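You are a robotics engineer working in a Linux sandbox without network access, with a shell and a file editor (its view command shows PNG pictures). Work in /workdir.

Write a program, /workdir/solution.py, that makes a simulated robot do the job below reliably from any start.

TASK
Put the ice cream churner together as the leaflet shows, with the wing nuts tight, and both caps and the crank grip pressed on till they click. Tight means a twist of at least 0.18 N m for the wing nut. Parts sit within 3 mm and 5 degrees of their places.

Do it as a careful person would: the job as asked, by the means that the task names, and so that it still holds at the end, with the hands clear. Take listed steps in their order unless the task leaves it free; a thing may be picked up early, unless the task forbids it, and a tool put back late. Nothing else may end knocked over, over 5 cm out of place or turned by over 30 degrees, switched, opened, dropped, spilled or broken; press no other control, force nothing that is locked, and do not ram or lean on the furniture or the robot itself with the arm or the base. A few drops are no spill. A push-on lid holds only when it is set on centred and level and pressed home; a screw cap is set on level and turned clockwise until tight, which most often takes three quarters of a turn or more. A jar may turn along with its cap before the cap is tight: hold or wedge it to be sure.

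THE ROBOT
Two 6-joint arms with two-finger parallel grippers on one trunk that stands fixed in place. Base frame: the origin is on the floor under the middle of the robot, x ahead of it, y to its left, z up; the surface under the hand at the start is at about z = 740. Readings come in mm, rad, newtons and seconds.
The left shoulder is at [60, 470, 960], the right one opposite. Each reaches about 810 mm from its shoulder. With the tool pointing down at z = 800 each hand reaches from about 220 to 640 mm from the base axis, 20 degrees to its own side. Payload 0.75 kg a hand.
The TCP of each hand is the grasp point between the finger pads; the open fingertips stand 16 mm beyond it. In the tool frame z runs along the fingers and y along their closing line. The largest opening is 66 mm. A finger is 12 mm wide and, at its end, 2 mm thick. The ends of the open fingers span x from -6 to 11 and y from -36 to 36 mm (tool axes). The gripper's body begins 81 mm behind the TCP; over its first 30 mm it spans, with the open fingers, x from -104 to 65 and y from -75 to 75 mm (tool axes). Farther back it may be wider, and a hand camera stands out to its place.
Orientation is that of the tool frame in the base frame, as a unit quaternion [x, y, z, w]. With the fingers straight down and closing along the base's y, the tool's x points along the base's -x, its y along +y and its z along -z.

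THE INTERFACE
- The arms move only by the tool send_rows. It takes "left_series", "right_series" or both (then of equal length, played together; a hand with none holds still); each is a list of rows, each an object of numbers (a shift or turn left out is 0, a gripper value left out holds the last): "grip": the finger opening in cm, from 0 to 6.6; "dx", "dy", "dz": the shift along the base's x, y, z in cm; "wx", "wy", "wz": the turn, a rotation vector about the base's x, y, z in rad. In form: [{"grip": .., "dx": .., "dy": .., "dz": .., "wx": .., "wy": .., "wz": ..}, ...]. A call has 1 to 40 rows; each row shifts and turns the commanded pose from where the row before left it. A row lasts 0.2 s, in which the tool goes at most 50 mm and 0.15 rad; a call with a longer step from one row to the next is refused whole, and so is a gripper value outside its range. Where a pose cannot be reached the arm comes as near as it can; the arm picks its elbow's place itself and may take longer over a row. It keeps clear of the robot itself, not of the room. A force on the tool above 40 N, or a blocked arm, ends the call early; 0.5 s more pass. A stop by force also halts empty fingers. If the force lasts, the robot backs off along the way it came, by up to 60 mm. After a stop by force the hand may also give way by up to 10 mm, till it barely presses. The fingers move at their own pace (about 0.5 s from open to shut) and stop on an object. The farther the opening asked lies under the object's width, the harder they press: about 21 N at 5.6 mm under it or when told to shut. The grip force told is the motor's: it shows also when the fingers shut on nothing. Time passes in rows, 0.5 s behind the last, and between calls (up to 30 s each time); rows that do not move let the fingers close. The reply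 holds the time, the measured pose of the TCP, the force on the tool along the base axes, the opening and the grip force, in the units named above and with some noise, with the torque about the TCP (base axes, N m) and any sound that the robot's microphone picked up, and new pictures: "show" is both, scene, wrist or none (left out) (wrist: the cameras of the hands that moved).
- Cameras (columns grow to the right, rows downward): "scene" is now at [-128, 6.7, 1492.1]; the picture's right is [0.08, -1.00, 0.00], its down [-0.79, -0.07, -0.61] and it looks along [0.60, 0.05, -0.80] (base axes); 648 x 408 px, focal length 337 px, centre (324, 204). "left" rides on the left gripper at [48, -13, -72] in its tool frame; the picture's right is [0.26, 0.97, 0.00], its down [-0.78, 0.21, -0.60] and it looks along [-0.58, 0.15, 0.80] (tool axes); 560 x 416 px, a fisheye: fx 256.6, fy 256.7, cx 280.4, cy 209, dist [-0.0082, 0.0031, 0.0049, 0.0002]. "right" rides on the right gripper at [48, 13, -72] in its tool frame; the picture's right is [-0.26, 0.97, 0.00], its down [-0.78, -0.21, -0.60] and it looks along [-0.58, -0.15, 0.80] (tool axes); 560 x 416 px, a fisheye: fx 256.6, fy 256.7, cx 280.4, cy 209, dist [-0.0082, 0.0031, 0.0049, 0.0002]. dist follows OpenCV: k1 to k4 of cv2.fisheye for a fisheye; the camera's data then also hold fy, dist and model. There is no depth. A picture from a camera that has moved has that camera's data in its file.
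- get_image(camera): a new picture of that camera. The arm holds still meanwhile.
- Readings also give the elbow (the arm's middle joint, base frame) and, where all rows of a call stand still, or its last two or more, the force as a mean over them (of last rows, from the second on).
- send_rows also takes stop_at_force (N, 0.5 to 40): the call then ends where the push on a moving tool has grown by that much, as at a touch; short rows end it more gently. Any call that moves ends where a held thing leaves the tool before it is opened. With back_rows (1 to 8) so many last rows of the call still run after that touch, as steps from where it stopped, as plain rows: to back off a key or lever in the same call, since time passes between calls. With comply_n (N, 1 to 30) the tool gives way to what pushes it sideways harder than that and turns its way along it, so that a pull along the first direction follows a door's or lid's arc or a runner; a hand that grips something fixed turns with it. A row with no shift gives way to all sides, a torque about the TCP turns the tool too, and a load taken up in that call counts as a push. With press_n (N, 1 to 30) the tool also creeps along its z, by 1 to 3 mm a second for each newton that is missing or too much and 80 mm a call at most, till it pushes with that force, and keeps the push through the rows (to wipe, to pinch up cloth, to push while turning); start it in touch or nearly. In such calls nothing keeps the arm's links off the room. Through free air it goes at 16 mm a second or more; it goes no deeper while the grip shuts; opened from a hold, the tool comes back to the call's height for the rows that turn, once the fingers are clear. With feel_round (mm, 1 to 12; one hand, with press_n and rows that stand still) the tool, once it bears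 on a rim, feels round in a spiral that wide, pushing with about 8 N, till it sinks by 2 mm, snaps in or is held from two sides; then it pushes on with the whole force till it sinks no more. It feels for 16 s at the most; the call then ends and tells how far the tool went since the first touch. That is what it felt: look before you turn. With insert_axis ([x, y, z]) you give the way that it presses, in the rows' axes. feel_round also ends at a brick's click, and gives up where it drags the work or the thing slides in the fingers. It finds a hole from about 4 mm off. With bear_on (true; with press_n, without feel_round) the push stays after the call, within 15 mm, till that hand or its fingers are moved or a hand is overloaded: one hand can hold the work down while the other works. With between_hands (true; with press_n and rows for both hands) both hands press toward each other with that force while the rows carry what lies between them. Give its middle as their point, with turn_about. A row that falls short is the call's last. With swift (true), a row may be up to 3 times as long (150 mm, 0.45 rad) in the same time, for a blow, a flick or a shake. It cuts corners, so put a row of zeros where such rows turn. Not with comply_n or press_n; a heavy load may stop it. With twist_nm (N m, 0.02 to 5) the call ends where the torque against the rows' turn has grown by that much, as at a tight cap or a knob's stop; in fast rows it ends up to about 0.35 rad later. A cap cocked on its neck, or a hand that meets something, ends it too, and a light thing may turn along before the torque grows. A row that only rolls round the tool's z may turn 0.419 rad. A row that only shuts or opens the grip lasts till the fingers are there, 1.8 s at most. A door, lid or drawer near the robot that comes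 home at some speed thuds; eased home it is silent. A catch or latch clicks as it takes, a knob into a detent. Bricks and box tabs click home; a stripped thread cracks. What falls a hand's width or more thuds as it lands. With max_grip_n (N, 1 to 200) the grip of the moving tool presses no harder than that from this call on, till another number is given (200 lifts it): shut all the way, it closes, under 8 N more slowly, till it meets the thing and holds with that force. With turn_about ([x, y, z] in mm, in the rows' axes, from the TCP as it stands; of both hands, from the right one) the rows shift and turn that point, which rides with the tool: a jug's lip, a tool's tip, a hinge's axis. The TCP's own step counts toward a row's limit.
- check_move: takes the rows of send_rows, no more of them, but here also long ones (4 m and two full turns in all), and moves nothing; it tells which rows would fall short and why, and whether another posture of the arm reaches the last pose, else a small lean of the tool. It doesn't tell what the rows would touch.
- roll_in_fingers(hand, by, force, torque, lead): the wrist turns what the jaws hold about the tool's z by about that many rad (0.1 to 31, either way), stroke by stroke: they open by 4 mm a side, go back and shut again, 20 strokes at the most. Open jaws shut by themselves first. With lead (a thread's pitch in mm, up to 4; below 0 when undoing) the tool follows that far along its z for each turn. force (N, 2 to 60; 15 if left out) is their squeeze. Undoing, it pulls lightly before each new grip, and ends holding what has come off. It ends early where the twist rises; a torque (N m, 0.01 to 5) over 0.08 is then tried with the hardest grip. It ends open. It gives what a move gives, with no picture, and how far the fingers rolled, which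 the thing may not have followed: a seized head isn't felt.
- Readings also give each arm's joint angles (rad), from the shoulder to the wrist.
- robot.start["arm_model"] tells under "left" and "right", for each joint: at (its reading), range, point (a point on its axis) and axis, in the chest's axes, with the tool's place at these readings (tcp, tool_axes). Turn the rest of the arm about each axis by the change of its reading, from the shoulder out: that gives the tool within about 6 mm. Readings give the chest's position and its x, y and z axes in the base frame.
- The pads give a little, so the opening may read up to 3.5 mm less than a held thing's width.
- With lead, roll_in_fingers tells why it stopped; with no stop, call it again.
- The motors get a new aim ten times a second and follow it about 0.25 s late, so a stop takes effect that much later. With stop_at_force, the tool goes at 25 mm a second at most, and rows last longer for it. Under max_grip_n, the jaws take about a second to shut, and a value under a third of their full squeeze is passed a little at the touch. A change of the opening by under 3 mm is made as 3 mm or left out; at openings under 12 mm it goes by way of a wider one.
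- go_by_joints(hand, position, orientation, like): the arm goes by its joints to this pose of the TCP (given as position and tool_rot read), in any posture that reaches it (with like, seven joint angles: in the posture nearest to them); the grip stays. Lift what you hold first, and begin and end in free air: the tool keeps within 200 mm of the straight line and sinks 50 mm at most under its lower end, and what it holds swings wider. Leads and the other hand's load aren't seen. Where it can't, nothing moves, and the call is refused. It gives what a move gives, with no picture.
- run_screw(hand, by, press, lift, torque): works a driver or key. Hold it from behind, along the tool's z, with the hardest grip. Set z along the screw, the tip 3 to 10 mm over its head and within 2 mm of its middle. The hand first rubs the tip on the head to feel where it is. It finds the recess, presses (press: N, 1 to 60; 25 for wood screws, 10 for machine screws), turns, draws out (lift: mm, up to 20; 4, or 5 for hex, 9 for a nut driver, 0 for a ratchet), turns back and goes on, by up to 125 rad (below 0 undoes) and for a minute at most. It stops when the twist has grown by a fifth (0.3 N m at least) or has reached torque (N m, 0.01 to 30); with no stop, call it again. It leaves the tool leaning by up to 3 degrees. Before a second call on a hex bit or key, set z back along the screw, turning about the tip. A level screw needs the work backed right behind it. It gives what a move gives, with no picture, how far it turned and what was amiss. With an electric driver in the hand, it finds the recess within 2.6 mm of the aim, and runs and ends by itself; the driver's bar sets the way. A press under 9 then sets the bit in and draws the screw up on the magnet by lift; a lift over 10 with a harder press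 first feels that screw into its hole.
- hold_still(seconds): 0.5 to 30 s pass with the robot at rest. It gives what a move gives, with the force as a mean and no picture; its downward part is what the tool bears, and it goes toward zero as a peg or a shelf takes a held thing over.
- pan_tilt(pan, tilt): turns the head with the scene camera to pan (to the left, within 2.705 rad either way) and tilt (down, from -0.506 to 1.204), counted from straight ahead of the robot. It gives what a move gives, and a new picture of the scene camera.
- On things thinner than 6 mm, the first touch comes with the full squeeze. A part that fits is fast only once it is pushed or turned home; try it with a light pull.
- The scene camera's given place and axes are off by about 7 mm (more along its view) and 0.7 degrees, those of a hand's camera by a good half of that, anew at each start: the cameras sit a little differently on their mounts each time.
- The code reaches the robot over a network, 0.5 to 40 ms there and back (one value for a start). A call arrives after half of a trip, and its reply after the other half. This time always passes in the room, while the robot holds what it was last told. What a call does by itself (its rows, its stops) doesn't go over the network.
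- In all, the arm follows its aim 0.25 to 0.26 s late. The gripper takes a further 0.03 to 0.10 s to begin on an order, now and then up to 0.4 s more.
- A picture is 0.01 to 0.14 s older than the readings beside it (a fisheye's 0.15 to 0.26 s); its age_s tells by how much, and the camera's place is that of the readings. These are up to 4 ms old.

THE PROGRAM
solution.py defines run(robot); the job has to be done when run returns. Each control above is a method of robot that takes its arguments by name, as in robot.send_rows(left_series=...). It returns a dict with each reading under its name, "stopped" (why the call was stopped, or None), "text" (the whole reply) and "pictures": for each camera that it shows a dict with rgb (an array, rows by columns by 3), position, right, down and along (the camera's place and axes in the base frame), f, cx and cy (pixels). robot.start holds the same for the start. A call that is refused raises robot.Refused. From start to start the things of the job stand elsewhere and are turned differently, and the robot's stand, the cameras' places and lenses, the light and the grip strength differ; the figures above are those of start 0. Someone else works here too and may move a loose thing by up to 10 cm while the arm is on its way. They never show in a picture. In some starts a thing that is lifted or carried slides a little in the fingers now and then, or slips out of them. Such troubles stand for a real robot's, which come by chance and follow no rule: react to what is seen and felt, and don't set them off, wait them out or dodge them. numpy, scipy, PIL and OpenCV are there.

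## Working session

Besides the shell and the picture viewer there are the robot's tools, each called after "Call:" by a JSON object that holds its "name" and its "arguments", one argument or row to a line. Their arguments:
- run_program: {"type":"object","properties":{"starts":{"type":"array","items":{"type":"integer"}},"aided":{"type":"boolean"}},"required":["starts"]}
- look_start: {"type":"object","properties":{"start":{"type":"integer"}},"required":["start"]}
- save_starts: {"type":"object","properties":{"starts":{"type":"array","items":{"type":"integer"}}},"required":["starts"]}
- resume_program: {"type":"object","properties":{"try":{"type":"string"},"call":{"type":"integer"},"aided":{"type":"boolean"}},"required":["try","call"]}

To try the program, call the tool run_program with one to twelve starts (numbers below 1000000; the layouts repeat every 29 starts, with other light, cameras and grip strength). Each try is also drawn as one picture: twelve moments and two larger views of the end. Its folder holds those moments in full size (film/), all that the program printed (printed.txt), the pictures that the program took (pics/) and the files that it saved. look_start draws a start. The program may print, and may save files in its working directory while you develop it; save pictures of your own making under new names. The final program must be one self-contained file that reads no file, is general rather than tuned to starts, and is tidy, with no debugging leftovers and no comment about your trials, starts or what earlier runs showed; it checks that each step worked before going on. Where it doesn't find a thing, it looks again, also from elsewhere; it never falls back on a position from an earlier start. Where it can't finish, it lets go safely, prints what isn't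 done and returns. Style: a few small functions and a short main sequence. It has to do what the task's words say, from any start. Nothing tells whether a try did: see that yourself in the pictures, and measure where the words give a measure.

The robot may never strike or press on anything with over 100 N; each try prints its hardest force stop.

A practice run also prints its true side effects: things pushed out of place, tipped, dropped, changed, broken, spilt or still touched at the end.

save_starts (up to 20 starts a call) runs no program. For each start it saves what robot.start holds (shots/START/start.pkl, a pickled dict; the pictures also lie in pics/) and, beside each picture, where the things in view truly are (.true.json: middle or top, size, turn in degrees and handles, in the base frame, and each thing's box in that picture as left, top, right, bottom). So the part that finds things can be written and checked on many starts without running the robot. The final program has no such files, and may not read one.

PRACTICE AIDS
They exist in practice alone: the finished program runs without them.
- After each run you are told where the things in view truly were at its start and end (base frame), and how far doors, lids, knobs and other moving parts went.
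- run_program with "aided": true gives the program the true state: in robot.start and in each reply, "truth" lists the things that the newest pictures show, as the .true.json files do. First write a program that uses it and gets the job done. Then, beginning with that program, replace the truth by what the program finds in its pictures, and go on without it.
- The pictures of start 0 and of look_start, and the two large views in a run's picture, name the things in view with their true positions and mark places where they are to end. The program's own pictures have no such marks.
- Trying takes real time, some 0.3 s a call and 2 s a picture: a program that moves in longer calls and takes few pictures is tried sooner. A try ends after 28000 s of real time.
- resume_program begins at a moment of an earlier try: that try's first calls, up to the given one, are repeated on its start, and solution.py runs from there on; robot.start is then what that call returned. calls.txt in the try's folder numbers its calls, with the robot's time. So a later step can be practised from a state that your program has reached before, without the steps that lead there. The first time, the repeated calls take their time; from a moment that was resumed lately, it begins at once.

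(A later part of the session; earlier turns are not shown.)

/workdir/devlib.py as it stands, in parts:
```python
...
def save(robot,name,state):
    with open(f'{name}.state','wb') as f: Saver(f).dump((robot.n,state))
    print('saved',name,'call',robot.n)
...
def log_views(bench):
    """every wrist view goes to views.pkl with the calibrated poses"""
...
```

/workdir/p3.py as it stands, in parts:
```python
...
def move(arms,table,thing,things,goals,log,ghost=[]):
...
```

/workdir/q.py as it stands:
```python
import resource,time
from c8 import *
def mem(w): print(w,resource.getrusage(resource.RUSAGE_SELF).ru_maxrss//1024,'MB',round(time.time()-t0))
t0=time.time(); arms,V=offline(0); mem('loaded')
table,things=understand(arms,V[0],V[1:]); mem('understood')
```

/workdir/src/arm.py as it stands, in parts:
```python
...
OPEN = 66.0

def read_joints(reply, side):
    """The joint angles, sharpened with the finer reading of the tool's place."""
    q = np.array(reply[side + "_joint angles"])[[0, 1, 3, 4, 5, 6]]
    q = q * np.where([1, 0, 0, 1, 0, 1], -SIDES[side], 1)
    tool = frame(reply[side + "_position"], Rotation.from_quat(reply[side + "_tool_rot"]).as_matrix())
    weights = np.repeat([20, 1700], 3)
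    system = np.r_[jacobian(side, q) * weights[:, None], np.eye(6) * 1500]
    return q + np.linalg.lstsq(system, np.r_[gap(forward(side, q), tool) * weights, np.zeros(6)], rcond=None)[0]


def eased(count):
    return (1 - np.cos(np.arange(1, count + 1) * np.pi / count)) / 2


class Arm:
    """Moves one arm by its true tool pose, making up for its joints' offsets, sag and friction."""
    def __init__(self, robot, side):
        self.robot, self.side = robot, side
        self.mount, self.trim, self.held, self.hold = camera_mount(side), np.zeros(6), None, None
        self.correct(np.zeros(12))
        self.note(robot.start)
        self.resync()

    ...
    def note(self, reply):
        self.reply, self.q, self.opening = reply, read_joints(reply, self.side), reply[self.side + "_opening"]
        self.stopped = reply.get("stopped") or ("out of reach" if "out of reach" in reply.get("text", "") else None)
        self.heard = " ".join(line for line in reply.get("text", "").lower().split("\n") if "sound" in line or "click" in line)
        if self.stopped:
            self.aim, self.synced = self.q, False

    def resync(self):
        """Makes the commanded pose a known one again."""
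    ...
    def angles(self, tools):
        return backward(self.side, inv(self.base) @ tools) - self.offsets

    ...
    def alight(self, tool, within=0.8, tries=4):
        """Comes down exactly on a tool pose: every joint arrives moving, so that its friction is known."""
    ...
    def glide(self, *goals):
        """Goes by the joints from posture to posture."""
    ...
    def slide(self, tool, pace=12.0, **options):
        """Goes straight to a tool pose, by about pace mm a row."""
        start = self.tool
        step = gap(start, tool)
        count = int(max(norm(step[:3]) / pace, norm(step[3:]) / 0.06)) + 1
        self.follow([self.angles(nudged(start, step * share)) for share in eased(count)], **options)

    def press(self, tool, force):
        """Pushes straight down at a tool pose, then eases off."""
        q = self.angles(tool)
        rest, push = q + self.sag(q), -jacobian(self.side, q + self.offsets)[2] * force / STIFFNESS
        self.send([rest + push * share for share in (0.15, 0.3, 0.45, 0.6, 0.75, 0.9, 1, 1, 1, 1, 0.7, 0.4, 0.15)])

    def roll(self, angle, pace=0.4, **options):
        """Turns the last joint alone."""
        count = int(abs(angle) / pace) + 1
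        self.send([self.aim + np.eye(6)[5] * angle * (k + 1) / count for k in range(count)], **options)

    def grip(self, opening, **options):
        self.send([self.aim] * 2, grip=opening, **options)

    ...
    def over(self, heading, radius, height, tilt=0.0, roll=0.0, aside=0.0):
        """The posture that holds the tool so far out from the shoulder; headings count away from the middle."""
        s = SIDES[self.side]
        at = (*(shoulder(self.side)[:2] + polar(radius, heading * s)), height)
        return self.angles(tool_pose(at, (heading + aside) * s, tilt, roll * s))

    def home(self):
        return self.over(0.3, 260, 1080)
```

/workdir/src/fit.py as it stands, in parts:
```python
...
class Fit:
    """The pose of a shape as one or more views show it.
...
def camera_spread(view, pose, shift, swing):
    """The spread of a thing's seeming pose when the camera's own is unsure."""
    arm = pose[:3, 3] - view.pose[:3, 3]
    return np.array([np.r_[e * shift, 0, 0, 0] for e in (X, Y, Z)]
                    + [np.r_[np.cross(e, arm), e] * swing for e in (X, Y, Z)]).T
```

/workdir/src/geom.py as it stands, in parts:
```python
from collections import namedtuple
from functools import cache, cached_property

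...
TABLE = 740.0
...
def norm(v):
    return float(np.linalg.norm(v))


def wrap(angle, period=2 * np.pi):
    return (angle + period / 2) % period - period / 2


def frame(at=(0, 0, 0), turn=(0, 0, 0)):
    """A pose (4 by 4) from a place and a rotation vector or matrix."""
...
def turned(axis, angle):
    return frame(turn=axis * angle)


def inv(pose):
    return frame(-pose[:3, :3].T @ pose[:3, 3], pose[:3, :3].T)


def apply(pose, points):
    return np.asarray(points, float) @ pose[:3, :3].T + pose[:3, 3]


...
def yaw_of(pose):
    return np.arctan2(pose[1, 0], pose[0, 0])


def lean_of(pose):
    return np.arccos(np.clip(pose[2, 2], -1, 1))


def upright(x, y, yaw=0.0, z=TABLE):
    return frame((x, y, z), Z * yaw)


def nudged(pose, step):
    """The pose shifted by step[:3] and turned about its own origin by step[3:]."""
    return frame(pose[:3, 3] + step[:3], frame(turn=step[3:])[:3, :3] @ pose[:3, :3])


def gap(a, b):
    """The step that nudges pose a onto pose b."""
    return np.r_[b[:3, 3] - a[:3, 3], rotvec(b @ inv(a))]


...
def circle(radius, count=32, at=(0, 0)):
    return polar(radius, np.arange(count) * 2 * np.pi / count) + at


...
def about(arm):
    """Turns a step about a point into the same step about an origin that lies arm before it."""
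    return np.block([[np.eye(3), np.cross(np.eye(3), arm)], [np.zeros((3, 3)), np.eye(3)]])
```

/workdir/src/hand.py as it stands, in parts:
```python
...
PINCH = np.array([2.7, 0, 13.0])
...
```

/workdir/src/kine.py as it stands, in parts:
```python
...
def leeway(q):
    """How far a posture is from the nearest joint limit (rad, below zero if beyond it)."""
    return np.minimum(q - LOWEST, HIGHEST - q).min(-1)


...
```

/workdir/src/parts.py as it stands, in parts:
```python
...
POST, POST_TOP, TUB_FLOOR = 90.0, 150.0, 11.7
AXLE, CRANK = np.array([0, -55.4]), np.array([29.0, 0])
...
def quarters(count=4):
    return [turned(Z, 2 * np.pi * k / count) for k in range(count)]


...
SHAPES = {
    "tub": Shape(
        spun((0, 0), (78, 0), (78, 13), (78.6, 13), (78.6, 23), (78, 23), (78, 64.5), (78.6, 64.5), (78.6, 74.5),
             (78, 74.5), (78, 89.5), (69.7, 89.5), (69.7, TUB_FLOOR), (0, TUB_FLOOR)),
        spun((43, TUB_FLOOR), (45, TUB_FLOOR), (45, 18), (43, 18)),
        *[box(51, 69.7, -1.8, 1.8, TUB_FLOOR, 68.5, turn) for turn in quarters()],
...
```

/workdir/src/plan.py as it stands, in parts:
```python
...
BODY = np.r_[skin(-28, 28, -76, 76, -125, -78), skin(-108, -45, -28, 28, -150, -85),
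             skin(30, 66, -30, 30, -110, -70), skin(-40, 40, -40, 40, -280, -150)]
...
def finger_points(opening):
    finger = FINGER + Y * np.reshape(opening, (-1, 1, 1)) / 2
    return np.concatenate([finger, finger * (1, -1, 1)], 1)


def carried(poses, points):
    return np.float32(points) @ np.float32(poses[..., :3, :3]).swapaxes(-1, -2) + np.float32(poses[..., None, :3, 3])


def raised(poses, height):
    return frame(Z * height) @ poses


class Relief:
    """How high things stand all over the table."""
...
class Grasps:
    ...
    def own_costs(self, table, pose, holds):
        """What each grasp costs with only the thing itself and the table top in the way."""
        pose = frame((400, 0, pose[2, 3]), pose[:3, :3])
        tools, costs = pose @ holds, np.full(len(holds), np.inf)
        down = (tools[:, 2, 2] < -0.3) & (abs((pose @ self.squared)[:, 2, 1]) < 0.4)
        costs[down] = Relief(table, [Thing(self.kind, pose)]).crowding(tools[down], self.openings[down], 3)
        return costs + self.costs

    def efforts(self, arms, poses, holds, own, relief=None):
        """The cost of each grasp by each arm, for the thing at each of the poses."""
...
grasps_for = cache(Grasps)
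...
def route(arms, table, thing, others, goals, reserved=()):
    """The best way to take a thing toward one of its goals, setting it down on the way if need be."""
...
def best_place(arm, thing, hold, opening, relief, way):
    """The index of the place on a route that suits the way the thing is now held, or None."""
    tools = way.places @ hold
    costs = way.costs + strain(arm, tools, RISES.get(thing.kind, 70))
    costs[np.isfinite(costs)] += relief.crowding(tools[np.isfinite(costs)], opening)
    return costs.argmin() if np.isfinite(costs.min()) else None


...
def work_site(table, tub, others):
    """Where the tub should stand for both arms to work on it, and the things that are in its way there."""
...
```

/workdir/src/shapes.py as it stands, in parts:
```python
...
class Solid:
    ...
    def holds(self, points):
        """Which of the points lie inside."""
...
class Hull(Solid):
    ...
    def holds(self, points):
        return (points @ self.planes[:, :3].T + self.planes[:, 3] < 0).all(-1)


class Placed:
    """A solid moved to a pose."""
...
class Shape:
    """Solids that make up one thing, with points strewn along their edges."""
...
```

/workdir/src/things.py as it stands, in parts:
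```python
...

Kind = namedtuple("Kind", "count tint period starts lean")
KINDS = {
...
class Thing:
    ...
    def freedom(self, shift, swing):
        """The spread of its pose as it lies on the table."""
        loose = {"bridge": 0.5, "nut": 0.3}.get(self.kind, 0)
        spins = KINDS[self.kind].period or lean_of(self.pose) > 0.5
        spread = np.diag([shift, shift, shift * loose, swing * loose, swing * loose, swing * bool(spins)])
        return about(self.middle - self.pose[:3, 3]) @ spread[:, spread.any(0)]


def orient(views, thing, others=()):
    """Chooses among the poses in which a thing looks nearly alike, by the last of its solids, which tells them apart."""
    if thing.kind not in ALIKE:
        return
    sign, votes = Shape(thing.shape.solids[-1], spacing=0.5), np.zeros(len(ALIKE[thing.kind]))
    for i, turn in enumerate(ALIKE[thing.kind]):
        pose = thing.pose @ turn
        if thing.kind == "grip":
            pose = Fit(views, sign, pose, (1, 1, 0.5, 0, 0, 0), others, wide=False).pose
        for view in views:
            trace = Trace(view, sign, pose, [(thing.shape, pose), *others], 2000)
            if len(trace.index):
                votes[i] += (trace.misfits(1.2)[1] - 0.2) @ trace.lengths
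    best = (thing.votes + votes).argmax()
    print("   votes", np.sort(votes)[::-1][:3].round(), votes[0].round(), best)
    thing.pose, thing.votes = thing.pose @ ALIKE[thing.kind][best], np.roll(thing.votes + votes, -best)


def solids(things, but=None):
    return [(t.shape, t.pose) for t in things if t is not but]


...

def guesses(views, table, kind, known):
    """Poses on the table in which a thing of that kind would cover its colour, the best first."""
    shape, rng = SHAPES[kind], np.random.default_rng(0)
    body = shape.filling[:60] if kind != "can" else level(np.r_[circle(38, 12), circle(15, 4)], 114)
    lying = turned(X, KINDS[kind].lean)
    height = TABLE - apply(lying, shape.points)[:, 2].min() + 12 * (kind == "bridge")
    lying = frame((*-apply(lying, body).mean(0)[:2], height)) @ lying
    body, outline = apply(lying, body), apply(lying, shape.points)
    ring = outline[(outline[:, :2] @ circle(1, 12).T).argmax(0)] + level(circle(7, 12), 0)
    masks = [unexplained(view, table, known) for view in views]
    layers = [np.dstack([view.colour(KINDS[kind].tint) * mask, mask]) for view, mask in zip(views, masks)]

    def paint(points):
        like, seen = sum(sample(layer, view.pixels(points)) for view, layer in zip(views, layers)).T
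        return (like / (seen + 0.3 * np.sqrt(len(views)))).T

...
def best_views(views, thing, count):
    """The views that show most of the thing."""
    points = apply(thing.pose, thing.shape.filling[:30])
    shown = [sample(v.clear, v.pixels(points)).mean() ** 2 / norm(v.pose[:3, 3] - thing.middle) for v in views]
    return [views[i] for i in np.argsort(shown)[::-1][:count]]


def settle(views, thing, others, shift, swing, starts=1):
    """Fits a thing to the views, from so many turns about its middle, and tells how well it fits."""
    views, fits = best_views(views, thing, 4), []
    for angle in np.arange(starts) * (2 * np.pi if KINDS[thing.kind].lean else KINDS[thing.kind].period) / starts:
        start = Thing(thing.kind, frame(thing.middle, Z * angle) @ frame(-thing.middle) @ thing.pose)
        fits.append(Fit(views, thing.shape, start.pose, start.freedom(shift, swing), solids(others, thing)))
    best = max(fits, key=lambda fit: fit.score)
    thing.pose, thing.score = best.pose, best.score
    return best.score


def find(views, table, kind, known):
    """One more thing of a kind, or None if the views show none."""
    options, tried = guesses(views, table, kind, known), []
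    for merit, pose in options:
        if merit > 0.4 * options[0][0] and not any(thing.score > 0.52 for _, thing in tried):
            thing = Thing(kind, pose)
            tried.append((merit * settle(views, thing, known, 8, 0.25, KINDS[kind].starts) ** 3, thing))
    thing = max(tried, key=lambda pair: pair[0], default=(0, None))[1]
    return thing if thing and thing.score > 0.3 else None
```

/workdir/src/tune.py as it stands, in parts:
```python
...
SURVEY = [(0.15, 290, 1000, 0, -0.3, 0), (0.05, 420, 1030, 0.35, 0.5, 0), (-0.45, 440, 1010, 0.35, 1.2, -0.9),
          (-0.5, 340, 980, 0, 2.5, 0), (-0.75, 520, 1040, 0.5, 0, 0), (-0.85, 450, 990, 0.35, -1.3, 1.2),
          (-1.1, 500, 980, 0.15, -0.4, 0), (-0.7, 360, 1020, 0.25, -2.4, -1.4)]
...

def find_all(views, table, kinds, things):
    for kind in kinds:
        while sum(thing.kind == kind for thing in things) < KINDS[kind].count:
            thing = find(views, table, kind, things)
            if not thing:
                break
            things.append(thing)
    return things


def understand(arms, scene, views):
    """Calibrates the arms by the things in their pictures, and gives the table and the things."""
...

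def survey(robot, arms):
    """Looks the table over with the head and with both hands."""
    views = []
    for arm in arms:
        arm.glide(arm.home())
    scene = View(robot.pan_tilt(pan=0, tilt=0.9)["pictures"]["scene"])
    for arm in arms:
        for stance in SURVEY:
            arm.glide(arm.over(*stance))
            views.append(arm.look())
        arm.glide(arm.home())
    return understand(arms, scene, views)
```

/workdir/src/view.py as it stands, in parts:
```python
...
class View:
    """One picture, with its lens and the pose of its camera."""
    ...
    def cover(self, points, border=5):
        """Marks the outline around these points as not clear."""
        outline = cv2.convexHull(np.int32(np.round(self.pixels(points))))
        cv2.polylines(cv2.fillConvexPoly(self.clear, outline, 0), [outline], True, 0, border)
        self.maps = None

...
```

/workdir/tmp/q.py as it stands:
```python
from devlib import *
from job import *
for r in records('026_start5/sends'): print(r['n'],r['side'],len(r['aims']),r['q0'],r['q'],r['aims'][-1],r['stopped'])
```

```bash
cd /workdir; cp -r src tmp/src_old; python3 - <<'E'
p='src/arm.py'; s=open(p).read()
s=s.replace('''def read_joints(''','''class Trouble(Exception):
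    """A step did not go as planned, and has to be begun anew."""


class Lost(Trouble):
    """Something may no longer be where it was thought to be."""


def read_joints(''')
s=s.replace('''        self.stopped = reply.get("stopped") or ("out of reach" if "out of reach" in reply.get("text", "") else None)
        self.heard = " ".join(line for line in reply.get("text", "").lower().split("\\n") if "sound" in line or "click" in line)
''','''        self.stopped = reply.get("stopped") or ("out of reach" if "out of reach" in reply["text"] else None)
''')
s=s.replace('''            if self.stopped:
                break

    def follow''','''            if self.stopped and "torque grew" not in self.stopped:
                raise Lost(self.stopped)

    def follow''')
s=s.replace('''            if self.stopped:
                return
            self.trim''','''            self.trim''')
open(p,'w').write(s)

p='src/tune.py'; s=open(p).read()
a=s.index('def survey(')
s=s[:a]+'''def tour(robot, arms, move):
    """Looks the table over with the head and with both hands."""
    views = []
    for arm in arms:
        move(arm, arm.home())
    scene = View(robot.pan_tilt(pan=0, tilt=0.9)["pictures"]["scene"])
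    for arm in arms:
        for stance in SURVEY:
            move(arm, arm.over(*stance))
            views.append(arm.look())
        move(arm, arm.home())
    return scene, views
'''
s=s.replace('''def find_all(views, table, kinds, things):
    for kind in kinds:
        while sum(thing.kind == kind for thing in things) < KINDS[kind].count:
            thing = find(views, table, kind, things)
            if not thing:
                break
            things.append(thing)
    return things
''','''def find_all(views, table, kinds, things, fallen=False):
    """Adds to the known things those that are missing."""
    for kind in kinds:
        while sum(thing.kind == kind for thing in things) < KINDS[kind].count:
            thing = find(views, table, kind, things, KINDS[kind].stances[:None if fallen else 1])
            if not thing:
                break
            things.append(thing)
    return things
''')
open(p,'w').write(s)

p='src/things.py'; s=open(p).read()
a=s.index('Kind = namedtuple'); b=s.index('ALIKE =')
s=s[:a]+'''STANDING, LYING, UPENDED = np.eye(4), turned(X, np.pi / 2), turned(X, np.pi)
Kind = namedtuple("Kind", "count tint period starts stances")
KINDS = {  # the turn after which a kind looks the same, the turns to try, and how it may lie, as laid out first
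    "tub": Kind(1, "wood", np.pi, 8, [STANDING]),
    "pack": Kind(4, "blue", 2 * np.pi, 6, [STANDING, turned(Y, np.pi / 2), turned(Y, -np.pi / 2)]),
    "large gear": Kind(1, "brass", 2 * np.pi, 1, [STANDING]), "lid": Kind(1, "white", 0, 1, [STANDING]),
    "bridge": Kind(1, "red", 2 * np.pi, 4, [STANDING]), "can": Kind(1, "dark", 0, 1, [STANDING, LYING]),
    "dasher": Kind(1, "white", np.pi / 2, 3, [STANDING, LYING @ turned(Z, np.pi / 4)]),
    "small gear": Kind(1, "brass", np.pi / 2, 1, [STANDING]), "rest": Kind(1, "wood", np.pi, 4, [STANDING]),
    "grip": Kind(1, "wood", 0, 1, [LYING, STANDING]), "white cap": Kind(1, "white", 0, 1, [STANDING, LYING]),
    "black cap": Kind(1, "dark", 0, 1, [STANDING, LYING]),
    "nut": Kind(2, "steel", np.pi, 4, [turned(X, 1.69), STANDING])}
'''+s[b:]
s=s.replace('''def guesses(views, table, kind, known):''','''def guesses(views, table, kind, known, stance):''')
s=s.replace('''    lying = turned(X, KINDS[kind].lean)
    height = TABLE - apply(lying, shape.points)[:, 2].min() + 12 * (kind == "bridge")
    lying = frame((*-apply(lying, body).mean(0)[:2], height)) @ lying
''','''    height = TABLE - apply(stance, shape.points)[:, 2].min() + 12 * (kind == "bridge")
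    lying = frame((*-apply(stance, body).mean(0)[:2], height)) @ stance
''')
s=s.replace('''def settle(views, thing, others, shift, swing, starts=1):
    """Fits a thing to the views, from so many turns about its middle, and tells how well it fits."""
    views, fits = best_views(views, thing, 4), []
    for angle in np.arange(starts) * (2 * np.pi if KINDS[thing.kind].lean else KINDS[thing.kind].period) / starts:
''','''def settle(views, thing, others, shift, swing, all_round=False):
    """Fits a thing to the views, if asked from several turns about its middle, and tells how well it fits."""
    views, fits, kind = best_views(views, thing, 4), [], KINDS[thing.kind]
    period, starts = (2 * np.pi, 2 * kind.starts) if lean_of(thing.pose) > 0.7 else (kind.period, kind.starts)
    for angle in np.arange(starts if all_round else 1) * period / starts:
''')
a=s.index('def find(')
s=s[:a]+'''def find(views, table, kind, known, stances):
    """One more thing of a kind, or None if the views show none."""
    found = []
    for stance in stances:
        options, tried = guesses(views, table, kind, known, stance), []
        for merit, pose in options:
            if merit > 0.4 * options[0][0] and not any(thing.score > 0.52 for _, thing in tried):
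                thing = Thing(kind, pose)
                tried.append((merit * settle(views, thing, known, 8, 0.25, all_round=True) ** 3, thing))
        found += tried
    thing = max(found, key=lambda pair: pair[0], default=(0, None))[1]
    return thing if thing and thing.score > 0.3 else None
'''
s=s.replace('''    print("   votes", np.sort(votes)[::-1][:3].round(), votes[0].round(), best)
''','')
open(p,'w').write(s)
E
cat > src/bench.py <<'E'
from plan import *
from tune import *


# ---------------------------------------------------------------- handling things

LIFT = np.array([0, -1, 0, 0, 1, 0])
SEEN = 0.38  # the least share of its edges that a picture has to show for a thing to count as there
DEG = np.repeat([1, 57.3], 3)  # DEV


def trace(*words):  # DEV
    print(*[np.round(w, 2) if isinstance(w, (float, np.ndarray, np.floating)) else w for w in words], flush=True)  # DEV


class Bench:
    """The two arms, the table and the things on it, as far as they are known."""

    def __init__(self, robot):
        self.robot, self.arms = robot, [Arm(robot, side) for side in SIDES]
        scene, views = tour(robot, self.arms, Arm.glide)
        self.table, self.things = understand(self.arms, scene, views)
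        self.head = scene.pose

    def all(self, kind):
        return [thing for thing in self.things if thing.kind == kind]

    def others(self, thing):
        return [other for other in self.things if other is not thing]

    def relief(self, but=None):
        return Relief(self.table, self.others(but))

    def take_stock(self):
        """Looks the whole table over again, and finds anew whatever is no longer where it was."""
        scene, views = tour(self.robot, self.arms, self.travel)
        scene.pose = self.head
        self.track_churner(best_views(views, self.all("tub")[0], 4))
        kept = [t for t in self.things if t.seated or t.kind == "tub" or settle(views, t, self.things, 2, 0.05) > 0.42]
        trace("stock", [(t.kind, round(t.score, 2)) for t in self.things if not t.seated and t.kind != "tub"])
        self.things = find_all([scene] + views, self.table, KINDS, list(kept), fallen=True)
        for thing in self.things[len(kept):]:
            orient(best_views(views, thing, 6), thing, solids(self.things, thing))
            trace("  found", thing.kind, thing.score, thing.middle, lean_of(thing.pose))

    def bulk(self, arm):
        """Points all over the hand and what it holds, in the tool's frame."""
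        load = apply(inv(arm.hold), arm.held.shape.points[::9]) if arm.held else np.zeros((0, 3))
        return np.r_[BODY, finger_points(arm.opening)[0], load]

    def above(self, arm, tool, least=25):
        """The pose straight above a tool pose in which the hand is clear of everything near it."""
        return raised(tool, max(least, 14 - self.relief(arm.held).room(carried(tool, self.bulk(arm)), 20)))

    def travel(self, arm, goal):
        """Goes to a posture, as high as it takes to pass over everything, with the other arm out of the way."""
        for other in self.arms:
            if other is not arm and abs(other.q - other.home()).max() > 0.2 and abs(goal - arm.home()).max() > 0.2:
                self.travel(other, other.home())
        relief, bulk, goal = self.relief(arm.held), self.bulk(arm), np.clip(goal, LOWEST, HIGHEST)

        def room(lift):
            path = np.linspace(arm.q, goal, 30) + LIFT * lift
            return relief.room(carried(np.array([arm.pose(q) for q in path]), bulk), 20).min()

        lift = next((lift for lift in np.arange(0, 0.6, 0.04) if room(lift) > 8 + 60 * min(lift, 0.2)), 0.6)
        stops = [np.clip(q + LIFT * lift, LOWEST, HIGHEST) for q in (arm.q, goal)]
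        arm.glide(*stops * bool(lift), goal)

    def hover(self, arm, tool, least=25):
        self.travel(arm, arm.angles(self.above(arm, tool, least)))

    def rise(self, arm):
        arm.slide(self.above(arm, arm.tool))

    def look(self, arm, *holds):
        """Takes a picture, measures in it how the held thing sits in the fingers, and blanks that thing out."""
        view = arm.look()
        if arm.held:
            self.measure_hold(arm, view, [arm.hold, *holds])
            for solid in arm.held.shape.solids:
                view.cover(apply(arm.held.pose, solid.ends[:, 0]), 3)
        return view

    def measure_hold(self, arm, view, holds):
        thing, fits = arm.held, []
        near = [t for t in self.others(thing) if norm(t.middle - view.tool[:3, 3]) < 170]
        for doubt in (1, 3):
            for pose in (view.tool @ inv(hold) for hold in holds):
                spread = np.kron(np.eye(2), view.tool[:3, :3]) @ np.diag([2, 1, 2, 0.06, 0.1, 0.06]) * doubt
                spread = about(apply(view.tool, PINCH) - pose[:3, 3]) @ spread
                fits.append(Fit(view, thing.shape, pose, spread, solids(near)))
            best = max(fits, key=lambda fit: fit.score)
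            if best.score > 0.55:
                break
        trace("  hold", self.robot.n, best.score, gap(view.tool @ inv(holds[0]), best.pose) * DEG, arm.opening)
        if best.score < SEEN:
            raise Lost(f"the {thing.kind} is not seen in the fingers")
        thing.pose = best.pose
        orient([view], thing)
        arm.hold = inv(thing.pose) @ view.tool

    def refit(self, views, thing, shift=3.0, swing=0.08):
        """Corrects the pose of a thing by close views, and tells whether they show it."""
        spread = np.c_[thing.freedom(shift, swing), camera_spread(views[0], thing.pose, 0.6, 0.002)]
        held = [arm.held for arm in self.arms]
        fit = Fit(views, thing.shape, thing.pose, spread, solids([t for t in self.things if t not in held], thing))
        trace("  see", self.robot.n, thing.kind, fit.score, gap(thing.pose, fit.pose) * DEG)
        if fit.score > SEEN:
            thing.pose = fit.pose
        return fit.score > SEEN

    def track_churner(self, views):
        """Corrects the pose of the tub, and with it those of all the parts seated in it."""
        tub = self.all("tub")[0]
        parts = [thing for thing in self.things if thing.seated or thing is tub]
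        group = Shape(*[Placed(solid, inv(tub.pose) @ t.pose) for t in parts for solid in t.shape.solids], spacing=3)
        fit = Fit(views, group, tub.pose, np.c_[tub.freedom(4, 0.06), camera_spread(views[0], tub.pose, 0.3, 0.001)])
        trace("  churner", fit.score, gap(tub.pose, fit.pose) * DEG)
        shift = upright(*fit.pose[:2, 3], yaw_of(fit.pose)) @ inv(tub.pose)
        for part in parts:
            part.pose = shift @ part.pose

    def seize(self, arm, thing, grasp):
        """Looks at a thing from close by and shuts the fingers on it."""
        grasps = grasps_for(thing.kind)
        arm.grip(OPEN)
        self.hover(arm, thing.pose @ grasps.poses[grasp], 35)
        view, expected = arm.look(), thing.pose
        if not self.refit([view], thing) and not self.refit([view], thing, 8, 0.25):
            raise Lost(f"the {thing.kind} is not where it was")
        orient([view], thing, solids(self.things, thing))
        if norm(gap(expected, thing.pose) * np.repeat([1, 40], 3)) > 8:
            raise Trouble(f"the {thing.kind} lies otherwise than thought")
        tool, by_wings = thing.pose @ grasps.poses[grasp], thing.kind == "nut" and lean_of(thing.pose) > 0.7
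        if by_wings:
            tool = raised(tool, TABLE - apply(tool, finger_points(grasps.widths[grasp])[0])[:, 2].min())
        arm.grip(grasps.openings[grasp])
        arm.slide(raised(tool, 12))
        arm.alight(tool, 1.2)
        miss = gap(tool, arm.tool)  # DEV
        arm.grip(0, max_grip_n=6 if by_wings else 200)
        trace("  shut", arm.opening, grasps.widths[grasp], miss[:3], arm.reply[arm.side + "_grip_force"])
        if not max(grasps.widths[grasp] - 4.5, 0.5) < arm.opening < grasps.widths[grasp] + 4:
            arm.grip(grasps.openings[grasp])
            raise Trouble(f"the fingers missed the {thing.kind}")
        arm.held, arm.hold, thing.origin = thing, inv(thing.pose) @ arm.tool, thing.pose

    def pick(self, arm, thing, grasp):
        self.seize(arm, thing, grasp)
        self.rise(arm)
        self.look(arm, grasps_for(thing.kind).squared[grasp])

    def release(self, arm):
        thing, arm.held = arm.held, None
        thing.pose = arm.tool @ inv(arm.hold)
        arm.grip(arm.opening + 11)
        self.rise(arm)
        arm.grip(OPEN)

    def lay(self, arm, pose):
        thing, tool = arm.held, pose @ arm.hold
        arm.slide(raised(tool, 12))
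        arm.alight(raised(tool, 1.5), 2)
        arm.slide(raised(tool, -2))
        self.release(arm)
        if lean_of(pose) < 0.7 and thing.kind != "bridge":
            thing.pose = upright(*thing.pose[:2, 3], yaw_of(thing.pose))

    def set_down(self, arm, pose):
        """Stands the held thing on the table."""
        thing = arm.held
        self.hover(arm, pose @ arm.hold)
        self.look(arm)
        self.lay(arm, pose)
        if not self.refit([arm.look()], thing):
            raise Lost(f"the {thing.kind} did not stay as it was set down")

    def clear_hands(self):
        """Puts back what the hands still hold, and lifts them clear."""
        for arm in self.arms:
            if arm.opening < 0.5:
                arm.held = None
            if arm.held and arm.held.kind != "tub":
                with suppress(Trouble):
                    self.rise(arm)
                    self.hover(arm, arm.held.origin @ arm.hold)
                    self.lay(arm, arm.held.origin)
            with suppress(Trouble):
                self.release(arm) if arm.held else self.rise(arm) if arm.tool[2, 3] < 1000 else None
            arm.grip(OPEN)

    def drag(self, tub, site):
        """Slides the tub toward a site by its wall, as far as one hold reaches."""
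        grasps, relief = grasps_for("tub"), self.relief(tub)
        stages = np.array([nudged(tub.pose, gap(tub.pose, site) * share) for share in np.linspace(0, 1, 11)])
        own = grasps.own_costs(self.table, tub.pose, grasps.poses)
        costs = np.maximum.accumulate(grasps.efforts(self.arms, stages, grasps.poses, own, relief))
        rolls = np.stack([arm.angles(stages[:, None] @ grasps.poses)[..., 5] for arm in self.arms], 1)
        costs[abs(rolls - rolls[0]) > 3] = np.inf
        costs = costs - 1.0 * np.arange(11)[:, None, None]
        last, arm, grasp = np.unravel_index(costs.argmin(), costs.shape)
        trace("drag", last, arm, costs.min() + last)
        arm = self.arms[arm]
        self.seize(arm, tub, grasp)
        start, step = tub.pose, gap(tub.pose, stages[last])
        count = int(max(norm(step[:3]) / 9, norm(step[3:]) / 0.06)) + 2
        arm.follow([arm.angles(nudged(start, step * share) @ arm.hold) for share in eased(count)])
        trace("  dragged", gap(stages[last] @ arm.hold, arm.tool))
        self.release(arm)
        tub.pose = upright(*tub.pose[:2, 3], yaw_of(tub.pose))
        if not self.refit([arm.look()], tub, 6, 0.15):
            raise Lost("the tub did not follow the hand")
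E
sed -i 's/^from functools import cache, cached_property/from contextlib import suppress\nfrom functools import cache, cached_property/' src/geom.py
cat > src/job.py <<'E'
from bench import *


# ---------------------------------------------------------------- the churner

Seat = namedtuple("Seat", "base at turns entries twist")
SEATS = {  # on what a part sits and where, in how many turns, the heights at which it enters, and its play about z
    "pack": Seat("tub", (0, 0, TUB_FLOOR), 4, (78, 57), 0), "can": Seat("tub", (0, 0, TUB_FLOOR), 24, (96,), 0),
    "dasher": Seat("can", (0, 0, 4.3), 4, (110,), 0), "lid": Seat("can", (0, 0, 109), 24, (66, 36, 6), 0),
    "bridge": Seat("tub", (0, 0, POST_TOP), 2, (38, 16, 7), 0), "nut": Seat("bridge", (POST, 0, 8), 24, (), 0),
    "small gear": Seat("bridge", (0, 0, 8), 4, (30, 17), 0.1),
    "large gear": Seat("bridge", (*AXLE, 9), 1, (29, 7), 0.03), "grip": Seat("large gear", (*CRANK, 8), 24, (20,), 0),
    "black cap": Seat("bridge", (*AXLE, 29), 24, (9,), 0), "white cap": Seat("bridge", (0, 0, 28), 24, (10,), 0)}
STEPS = ["pack"] * 4 + ["can", "dasher", "lid", "bridge", "nut", "nut", "small gear", "large gear", "grip",
                        "black cap", "white cap"]
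CLICKING = ("grip", "black cap", "white cap")
PECKS = np.r_[[(0, 0, 0), (0, 0, 1), (0, 0, -1)], np.c_[circle(2, 5), [0, 2, -2, 1, -1]]]


def levelled(pose):
    return upright(*pose[:2, 3], yaw_of(pose), pose[2, 3])


def base_pose(bench, kind):
    base = levelled(bench.all(SEATS[kind].base)[0].pose)
    return frame(base[:3, 3], bench.all("tub")[0].pose[:3, :3]) if kind == "dasher" else base


def seats(bench, kind):
    """The poses in which a part of that kind may yet be seated."""
    base, seat = base_pose(bench, kind), SEATS[kind]
    local = [frame(seat.at) @ turn @ turned(Z, np.pi / 4 * (kind == "pack")) for turn in quarters(seat.turns)]
    if kind == "nut":
        local += [turned(Z, np.pi) @ pose for pose in local]
    taken = [thing.middle for thing in bench.all(kind) if thing.seated]
    return np.array([base @ pose for pose in local
                     if all(norm(apply(base @ pose, SHAPES[kind].middle) - middle) > 30 for middle in taken)])


def sight(bench, arm, seat):
    """Looks at a seat from both sides of the hand and from above it, and gives its corrected pose."""
    kind, views = arm.held.kind, []
    local, tool = inv(base_pose(bench, kind)) @ seat, bench.above(arm, seat @ arm.hold)
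    for side in (1, -1, 0):
        q = arm.angles(bench.above(arm, frame(tool[:3, :3] @ (-20 * abs(side), 60 * side, 0) * (1, 1, 0)) @ tool, 0))
        if leeway(q) > 0.03 or not side:
            bench.travel(arm, q)
            views.append(bench.look(arm))
    bench.track_churner(views)
    if not bench.refit(views, bench.all(SEATS[kind].base)[0], 1.5, 0.02):
        raise Lost(f"the {SEATS[kind].base} is not where it was")
    return base_pose(bench, kind) @ local


def offset(arm, seat):
    """The step from a seat to where the held thing is."""
    return gap(seat, arm.tool @ inv(arm.hold))


def poise(arm, seat, height):
    """Brings the held thing to rest exactly above its seat."""
    tool = raised(seat, height) @ arm.hold
    if abs(arm.tool[2, 3] - tool[2, 3]) > 16:
        arm.slide(raised(tool, 10))
    arm.alight(tool)
    trace("  over", height, offset(arm, seat) * DEG)


def sink(arm, seat, height):
    """Lowers the held thing to a height above its seat, helps it on if it sticks, and tells if it got there."""
    arm.slide(raised(seat, height) @ arm.hold, pace=6)
    trace("  sink", height, offset(arm, seat) * DEG, arm.reply[arm.side + "_wrist_force"])
    if offset(arm, seat)[2] > height + 3:
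        arm.press(raised(seat, offset(arm, seat)[2] - 1) @ arm.hold, 10)
        trace("  push", offset(arm, seat) * DEG)
    return offset(arm, seat)[2] < height + 3


def enter(bench, arm, seat, entry, poised):
    """Gets the held thing past an entry, pecking round about if it is held up there, and gives the seat as met."""
    for i, (x, y, turn) in enumerate(PECKS):
        tried = nudged(seat, np.array([x, y, 0, 0, 0, turn * SEATS[arm.held.kind].twist]))
        if i:
            bench.look(arm)
        if i or poised:
            poise(arm, tried, entry + 4)
        if sink(arm, tried, entry - 6):
            return nudged(seat, gap(seat, tried) * (0, 0, 0, 0, 0, 1))
    raise Trouble(f"the {arm.held.kind} does not go in")


def click(arm, seat):
    """Presses the held thing down till it clicks."""
    for force in (16, 24, 30, 35):
        arm.press(raised(seat, offset(arm, seat)[2] - 1) @ arm.hold, force)
        trace("  press", force, offset(arm, seat) * DEG, {k: v for k, v in arm.reply.items() if "sound" in k or "click" in str(v) and k != "text"})
        if "click" in arm.reply["text"]:
            return
    raise Trouble(f"the {arm.held.kind} does not click")


def screw(bench, arm, seat):
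    """Sets the held nut on its stud and runs it down by half turns till it is tight."""
    seat = seat @ turned(Z, arm.angles(seat @ arm.hold)[5] + 1.6)
    for _ in range(4):
        poise(arm, seat, 12)
        arm.slide(raised(seat, 3) @ arm.hold, pace=6)
        arm.roll(np.pi)
        bench.look(arm)
        trace("  started", offset(arm, seat)[:3])
        if 3.5 < offset(arm, seat)[2] < 6.8:
            break
        arm.roll(-np.pi)
    else:
        raise Trouble("the nut does not take")
    q = arm.angles(raised(seat, 1) @ arm.hold)
    for _ in range(18):
        arm.grip(46)
        arm.follow([np.r_[q[:5], arm.q[5]]])
        arm.roll(q[5] - arm.aim[5])
        arm.grip(0)
        if arm.opening < 8:
            raise Lost("the nut is off its stud")
        arm.roll(np.pi, 0.2, twist_nm=0.22)
        trace("  stroke", arm.q[5], arm.opening, arm.reply[arm.side + "_moment"][2], offset(arm, seat)[:3])
        if arm.stopped:
            arm.roll(0.6, 0.04, twist_nm=0.3)
            trace("  proof", arm.q[5], arm.reply[arm.side + "_moment"][2], arm.stopped)
        if arm.stopped:
            return seat @ turned(Z, offset(arm, seat)[5])
    raise Trouble("the nut does not get tight")


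def insert(bench, arm, seat):
    """Brings the held part home on its seat, lets go of it and checks that it sits there."""
    thing, seat = arm.held, sight(bench, arm, seat)
    if thing.kind == "large gear":
        seat = seat @ turned(Z, -wrap(yaw_of(inv(seat) @ bench.all("small gear")[0].pose), np.pi / 6) * 12 / 32)
    for i, entry in enumerate(SEATS[thing.kind].entries):
        seat = enter(bench, arm, seat, entry, i == 0)
    if thing.kind == "nut":
        seat = screw(bench, arm, seat)
    elif thing.kind in CLICKING:
        arm.slide(seat @ arm.hold, pace=6)
        click(arm, seat)
    else:
        sink(arm, seat, -0.5)
    if thing.kind != "nut":
        bench.look(arm)
        trace("  home", offset(arm, seat) * DEG)
    bench.release(arm)
    thing.pose, thing.seated, view = seat, True, arm.look()
    bench.track_churner([view])
    bench.refit([view], thing, 1.5, 0.2 if thing.kind == "nut" else 0.05)


def carry(bench, things, goals, reserved=()):
    """Takes one of the things to a goal, or to a spot on the way there."""
    thing, way = min(((t, route(bench.arms, bench.table, t, bench.others(t), goals, reserved)) for t in things),
                     key=lambda pair: pair[1].cost)
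    trace("carry", bench.robot.n, thing.kind, way.arm.side, way.cost, thing.middle)
    if way.cost == np.inf:
        raise Lost(f"there is no way to take the {thing.kind}")
    bench.pick(way.arm, thing, way.grasp)
    place = best_place(way.arm, thing, way.arm.hold, way.arm.opening + 11, bench.relief(thing), way)
    if place is None:
        raise Trouble(f"the {thing.kind} sits askew in the fingers")
    if place < len(goals):
        insert(bench, way.arm, goals[place])
    else:
        bench.set_down(way.arm, way.places[place])


def place_tub(bench):
    """Makes one move toward having the tub where both arms reach it, and tells if it is there."""
    tub = bench.all("tub")[0]
    site, blockers = work_site(bench.table, tub, bench.others(tub))
    trace("site", site[:2, 3], yaw_of(site), [t.kind for t in blockers])
    if blockers:
        lane = [Thing("tub", nudged(tub.pose, gap(tub.pose, site) * k / 4)) for k in range(1, 5)]
        carry(bench, blockers, np.zeros((0, 4, 4)), lane)
    elif norm(gap(tub.pose, site)) > 1:
        bench.drag(tub, site)
    else:
        return True


def fit_part(bench, kind):
    """Makes one move toward having one more part of a kind seated, and tells if that is done."""
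    loose = [thing for thing in bench.all(kind) if not thing.seated]
    if not loose:
        raise Lost(f"no {kind} is to be seen")
    carry(bench, loose, seats(bench, kind))
    return any(thing.seated for thing in loose)


def persist(bench, move, *arguments):
    """Repeats a move till it tells that its step is done, and picks up the pieces after each trouble."""
    lost = False
    for _ in range(10):
        try:
            if lost:
                bench.take_stock()
            lost = False
            if move(bench, *arguments):
                return True
        except Trouble as trouble:
            print(f"Trying again: {trouble}.")
            lost = isinstance(trouble, Lost)
            bench.clear_hands()
    return False
E
cat > solution.py <<'E'
import sys; sys.path.insert(0,'/workdir')
from devlib import *
from job import *
def run(robot):
    robot,bench=load(robot,'021_start5/bridge'); log_views(bench)
    for t in bench.things: t.votes=0
    for a in bench.arms: a.synced=True
    for i,kind in list(enumerate(STEPS))[8:]:
        if not persist(bench,fit_part,kind): print('FAILED',kind); break
        save(robot,f's{i}',bench)
E
python3 -c "
from devlib import *
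from job import *"; python3 q.py
```

```text
loaded 172 MB 0
understood 374 MB 51
```

Call:
{"name": "resume_program", "arguments": {
  "try": "021_start5",
  "call": 278
}}

```text
start 5: the program crashed; ended at 992 s after 145 calls; force stops 1, the hardest at 40 N; side effects: none; picture: runs/032_start5/film.png
truly, at the start (base frame, mm): churn tub middle [325.0, 117.0, 823.0], turned -166.0 degrees; cold pack middle [513.0, 512.0, 789.0], turned -180.0 degrees; cold pack middle [361.0, 560.0, 789.0], turned -32.0 degrees; cold pack middle [556.0, 394.0, 789.0], turned 128.0 degrees; cold pack middle [467.0, 275.0, 789.0], turned 129.0 degrees; churn can middle [395.0, 439.0, 797.0], turned 8.0 degrees; churn dasher middle [246.0, 289.0, 826.0], turned 177.0 degrees; churn lid middle [240.0, 470.0, 753.0], turned -116.0 degrees; churn bridge middle [472.0, -157.0, 773.0], turned -83.0 degrees; small gear middle [521.0, 47.0, 750.0], turned 56.0 degrees; large gear middle [345.0, -238.0, 754.0], turned -1.0 degrees; wing nut middle [265.0, -362.0, 746.0], turned 109.0 degrees; wing nut middle [290.0, -91.0, 746.0], turned 53.0 degrees; white shaft cap middle [411.0, -12.0, 748.0], turned -27.0 degrees; black axle cap middle [371.0, -340.0, 748.0], turned 75.0 degrees; wooden crank grip middle [304.0, -150.0, 749.0], turned -178.0 degrees
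truly, at the end (base frame, mm): churn tub middle [267.0, 21.0, 823.0], turned -151.0 degrees; cold pack middle [281.0, 70.0, 801.0], turned 74.0 degrees; cold pack middle [316.0, 5.0, 801.0], turned -17.0 degrees; cold pack middle [255.0, -29.0, 801.0], turned -102.0 degrees; cold pack middle [218.0, 34.0, 801.0], turned 165.0 degrees; churn can middle [267.0, 20.0, 809.0], turned 133.0 degrees; churn dasher middle [267.0, 20.0, 842.0], turned -61.0 degrees; churn lid middle [267.0, 20.0, 874.0], turned 71.0 degrees; churn bridge middle [281.0, -3.0, 907.0], turned 29.0 degrees; small gear middle [521.0, 47.0, 750.0], turned 56.0 degrees; large gear middle [345.0, -238.0, 754.0], turned -1.0 degrees; wing nut middle [265.0, -362.0, 746.0], turned 109.0 degrees; wing nut middle [189.0, -23.0, 907.0], turned -1.0 degrees; white shaft cap middle [411.0, -12.0, 748.0], turned -27.0 degrees; black axle cap middle [371.0, -340.0, 748.0], turned 75.0 degrees; wooden crank grip middle [304.0, -150.0, 749.0], turned -178.0 degrees
carry 278 nut right 6.47 [287.43 -88.61 746.13]
  see 281 nut 0.79 [-0.5   0.14  0.59  0.72 -0.23  0.43]
  shut 33.3 34 [ 0.14 -0.45  0.94] 5.4
  hold 290 0.79 [ 0.11 -0.01  0.06  0.24  0.1  -0.57] 33.3
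  hold 293 0.7 [ 0.01  0.05  0.4  -0.07 -0.24 -0.05] 33.3
  see 300 nut 0.71 [-0.5  -0.32  1.06 -0.89 -0.49  0.84]
carry 300 nut right 0.28 [ 480.47 -290.61  751.06]
  see 303 nut 0.7 [-0.07  0.09 -0.09  0.35  0.29  0.05]
  shut 12.2 14 [-0.12 -0.55  0.37] 31.9
  hold 309 0.66 [ 0.13 -0.27 -0.41  0.52 -0.24 -0.38] 12.2
  hold 312 0.76 [-0.1  -0.   -0.14  0.16 -0.02  0.16] 12.2
  hold 314 0.7 [-0.07 -0.02 -0.24  0.09 -0.11 -0.03] 12.2
  hold 316 0.7 [-0.01 -0.08  0.08 -0.27  0.08  0.01] 12.2
  churner 0.62 [-0.18 -0.7   0.46  0.01  0.01 -0.09]
  see 316 bridge 0.76 [ 0.07  0.13  0.74  0.76  0.34 -0.1 ]
  over 12 [-0.14  0.33 12.85  0.04 -0.15 -0.09]
  hold 323 0.65 [-0.18  0.03 -0.29 -0.03  1.22  0.29] 12.2
  started [ 0.25 -0.07  4.87]
  stroke 1.53 12.2 0.09 [ 0.74 -1.02  3.42]
  stroke 1.53 12.6 0.09 [-0.69 -0.47  2.74]
  stroke 1.52 12.2 0.13 [-0.18 -0.28  3.55]
  stroke 1.52 11.9 0.08 [-2.09  0.2   3.77]
  stroke 1.53 11.6 0.15 [-1.85  0.51  4.08]
  stroke 1.53 12.2 0.09 [-1.64 -0.1   1.59]
  stroke 1.53 11.6 0.08 [-0.91 -0.05  4.03]
  stroke 1.52 11.2 0.08 [-0.95  0.17  4.11]
  stroke 1.53 2.0 0.06 [-4.15  1.5   5.87]
  stroke 1.53 11.2 0.08 [0.38 1.06 3.78]
Trying again: the nut is off its stud.
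Traceback (most recent call last):
  File "solution.py", line 9, in run
    if not persist(bench,fit_part,kind): print('FAILED',kind); break
           ~~~~~~~^^^^^^^^^^^^^^^^^^^^^
  File "/workdir/src/job.py", line 203, in persist
    bench.take_stock()
    ~~~~~~~~~~~~~~~~^^
  File "/workdir/src/bench.py", line 37, in take_stock
    scene.pose = self.head
                 ^^^^^^^^^
AttributeError: 'Bench' object has no attribute 'head'
```

```bash
cd /workdir; python3 - <<'E'
p='src/job.py'; s=open(p).read()
s=s.replace('''    q = arm.angles(raised(seat, 1) @ arm.hold)
    for _ in range(18):
        arm.grip(46)
        arm.follow([np.r_[q[:5], arm.q[5]]])
        arm.roll(q[5] - arm.aim[5])
        arm.grip(0)
''','''    arm.held.pose, arm.held = seat, None
    for _ in range(18):
        arm.grip(46)
        arm.roll(arm.angles(seat @ arm.hold)[5] - arm.aim[5])
        arm.alight(seat @ arm.hold, 1.5, 2)
        arm.grip(0)
''')
open(p,'w').write(s)
p='src/bench.py'; s=open(p).read()
s=s.replace('''        thing, arm.held = arm.held, None
        thing.pose = arm.tool @ inv(arm.hold)
        arm.grip(arm.opening + 11)
''','''        if arm.held:
            arm.held.pose, arm.held = arm.tool @ inv(arm.hold), None
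        arm.grip(arm.opening + 11)
''')
s=s.replace('''            with suppress(Trouble):
                self.release(arm) if arm.held else self.rise(arm) if arm.tool[2, 3] < 1000 else None
            arm.grip(OPEN)
''','''            if arm.held or arm.opening < OPEN - 2:
                with suppress(Trouble):
                    self.release(arm)
''')
open(p,'w').write(s)
E
sed -i 's/    for a in bench.arms: a.synced=True/    for a in bench.arms: a.synced=True\n    bench.head=View(robot.get_image(camera="scene")["pictures"]["scene"]).pose/' solution.py
```

```text
(no output)
```

Call:
{"name": "resume_program", "arguments": {
  "try": "021_start5",
  "call": 278
}}

```text
start 5: the program ran to its end; ended at 2088 s after 487 calls; force stops 0; side effects: none; picture: runs/033_start5/film.png
truly, at the start (base frame, mm): churn tub middle [325.0, 117.0, 823.0], turned -166.0 degrees; cold pack middle [513.0, 512.0, 789.0], turned -180.0 degrees; cold pack middle [361.0, 560.0, 789.0], turned -32.0 degrees; cold pack middle [556.0, 394.0, 789.0], turned 128.0 degrees; cold pack middle [467.0, 275.0, 789.0], turned 129.0 degrees; churn can middle [395.0, 439.0, 797.0], turned 8.0 degrees; churn dasher middle [246.0, 289.0, 826.0], turned 177.0 degrees; churn lid middle [240.0, 470.0, 753.0], turned -116.0 degrees; churn bridge middle [472.0, -157.0, 773.0], turned -83.0 degrees; small gear middle [521.0, 47.0, 750.0], turned 56.0 degrees; large gear middle [345.0, -238.0, 754.0], turned -1.0 degrees; wing nut middle [265.0, -362.0, 746.0], turned 109.0 degrees; wing nut middle [290.0, -91.0, 746.0], turned 53.0 degrees; white shaft cap middle [411.0, -12.0, 748.0], turned -27.0 degrees; black axle cap middle [371.0, -340.0, 748.0], turned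 75.0 degrees; wooden crank grip middle [304.0, -150.0, 749.0], turned -178.0 degrees
truly, at the end (base frame, mm): churn tub middle [297.0, 33.0, 823.0], turned 179.0 degrees; cold pack middle [335.0, 67.0, 801.0], turned 42.0 degrees; cold pack middle [330.0, -7.0, 801.0], turned -48.0 degrees; cold pack middle [261.0, -3.0, 801.0], turned -136.0 degrees; cold pack middle [260.0, 70.0, 801.0], turned 135.0 degrees; churn can middle [296.0, 33.0, 809.0], turned 101.0 degrees; churn dasher middle [297.0, 33.0, 842.0], turned -92.0 degrees; churn lid middle [297.0, 32.0, 874.0], turned 40.0 degrees; churn bridge middle [296.0, 7.0, 908.0], turned -2.0 degrees; small gear middle [521.0, 47.0, 750.0], turned 56.0 degrees; large gear middle [345.0, -238.0, 754.0], turned -1.0 degrees; wing nut middle [387.0, 31.0, 908.0], turned -151.0 degrees; wing nut middle [207.0, 36.0, 907.0], turned 134.0 degrees; white shaft cap middle [411.0, -12.0, 748.0], turned -27.0 degrees; black axle cap middle [371.0, -340.0, 748.0], turned 75.0 degrees; wooden crank grip middle [304.0, -150.0, 749.0], turned -178.0 degrees
urner 0.37 [ 2.45 -1.48  0.51 -0.   -0.03 -7.73]
stock [('large gear', np.float64(0.69)), ('small gear', np.float64(0.65)), ('grip', np.float64(0.74)), ('white cap', np.float64(0.48)), ('black cap', np.float64(0.71)), ('rest', np.float64(0.74)), ('nut', np.float64(0.33))]
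  found nut 0.38 [207.11  93.27 744.66] 1.59
carry 580 nut left inf [207.11  93.27 744.66]
Trying again: there is no way to take the nut.
  churner 0.52 [  0.35  -0.02   0.46  -0.02  -0.   -10.08]
stock [('large gear', np.float64(0.71)), ('small gear', np.float64(0.62)), ('grip', np.float64(0.72)), ('white cap', np.float64(0.66)), ('black cap', np.float64(0.72)), ('rest', np.float64(0.7)), ('nut', np.float64(0.13))]
  found nut 0.37 [802.73 309.47 744.87] 1.62
carry 617 nut left inf [802.73 309.47 744.87]
Trying again: there is no way to take the nut.
  churner 0.53 [-0.12  0.14  0.35 -0.02  0.    0.23]
stock [('large gear', np.float64(0.71)), ('small gear', np.float64(0.61)), ('grip', np.float64(0.76)), ('white cap', np.float64(0.62)), ('black cap', np.float64(0.72)), ('rest', np.float64(0.72)), ('nut', np.float64(0.37))]
  found nut 0.37 [810.13 314.11 743.42] 1.72
carry 654 nut left inf [810.13 314.11 743.42]
Trying again: there is no way to take the nut.
  churner 0.53 [ 0.11 -0.12  0.41 -0.   -0.01 -0.13]
stock [('large gear', np.float64(0.72)), ('small gear', np.float64(0.63)), ('grip', np.float64(0.77)), ('white cap', np.float64(0.65)), ('black cap', np.float64(0.74)), ('rest', np.float64(0.71)), ('nut', np.float64(0.35))]
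  found nut 0.35 [811.02 314.47 742.47] 1.71
carry 691 nut left inf [811.02 314.47 742.47]
Trying again: there is no way to take the nut.
  churner 0.52 [-0.19  0.06  0.5  -0.01 -0.    0.07]
stock [('large gear', np.float64(0.7)), ('small gear', np.float64(0.61)), ('grip', np.float64(0.75)), ('white cap', np.float64(0.64)), ('black cap', np.float64(0.74)), ('rest', np.float64(0.72)), ('nut', np.float64(0.34))]
  found nut 0.36 [803.97 310.73 748.84] 1.63
carry 728 nut left inf [803.97 310.73 748.84]
Trying again: there is no way to take the nut.
  churner 0.51 [ 0.21 -0.1   0.47 -0.02 -0.   -0.09]
stock [('large gear', np.float64(0.69)), ('small gear', np.float64(0.61)), ('grip', np.float64(0.7)), ('white cap', np.float64(0.63)), ('black cap', np.float64(0.73)), ('rest', np.float64(0.69)), ('nut', np.float64(0.34))]
  found nut 0.36 [813.04 314.85 742.44] 1.73
carry 765 nut left inf [813.04 314.85 742.44]
Trying again: there is no way to take the nut.
FAILED nut
```

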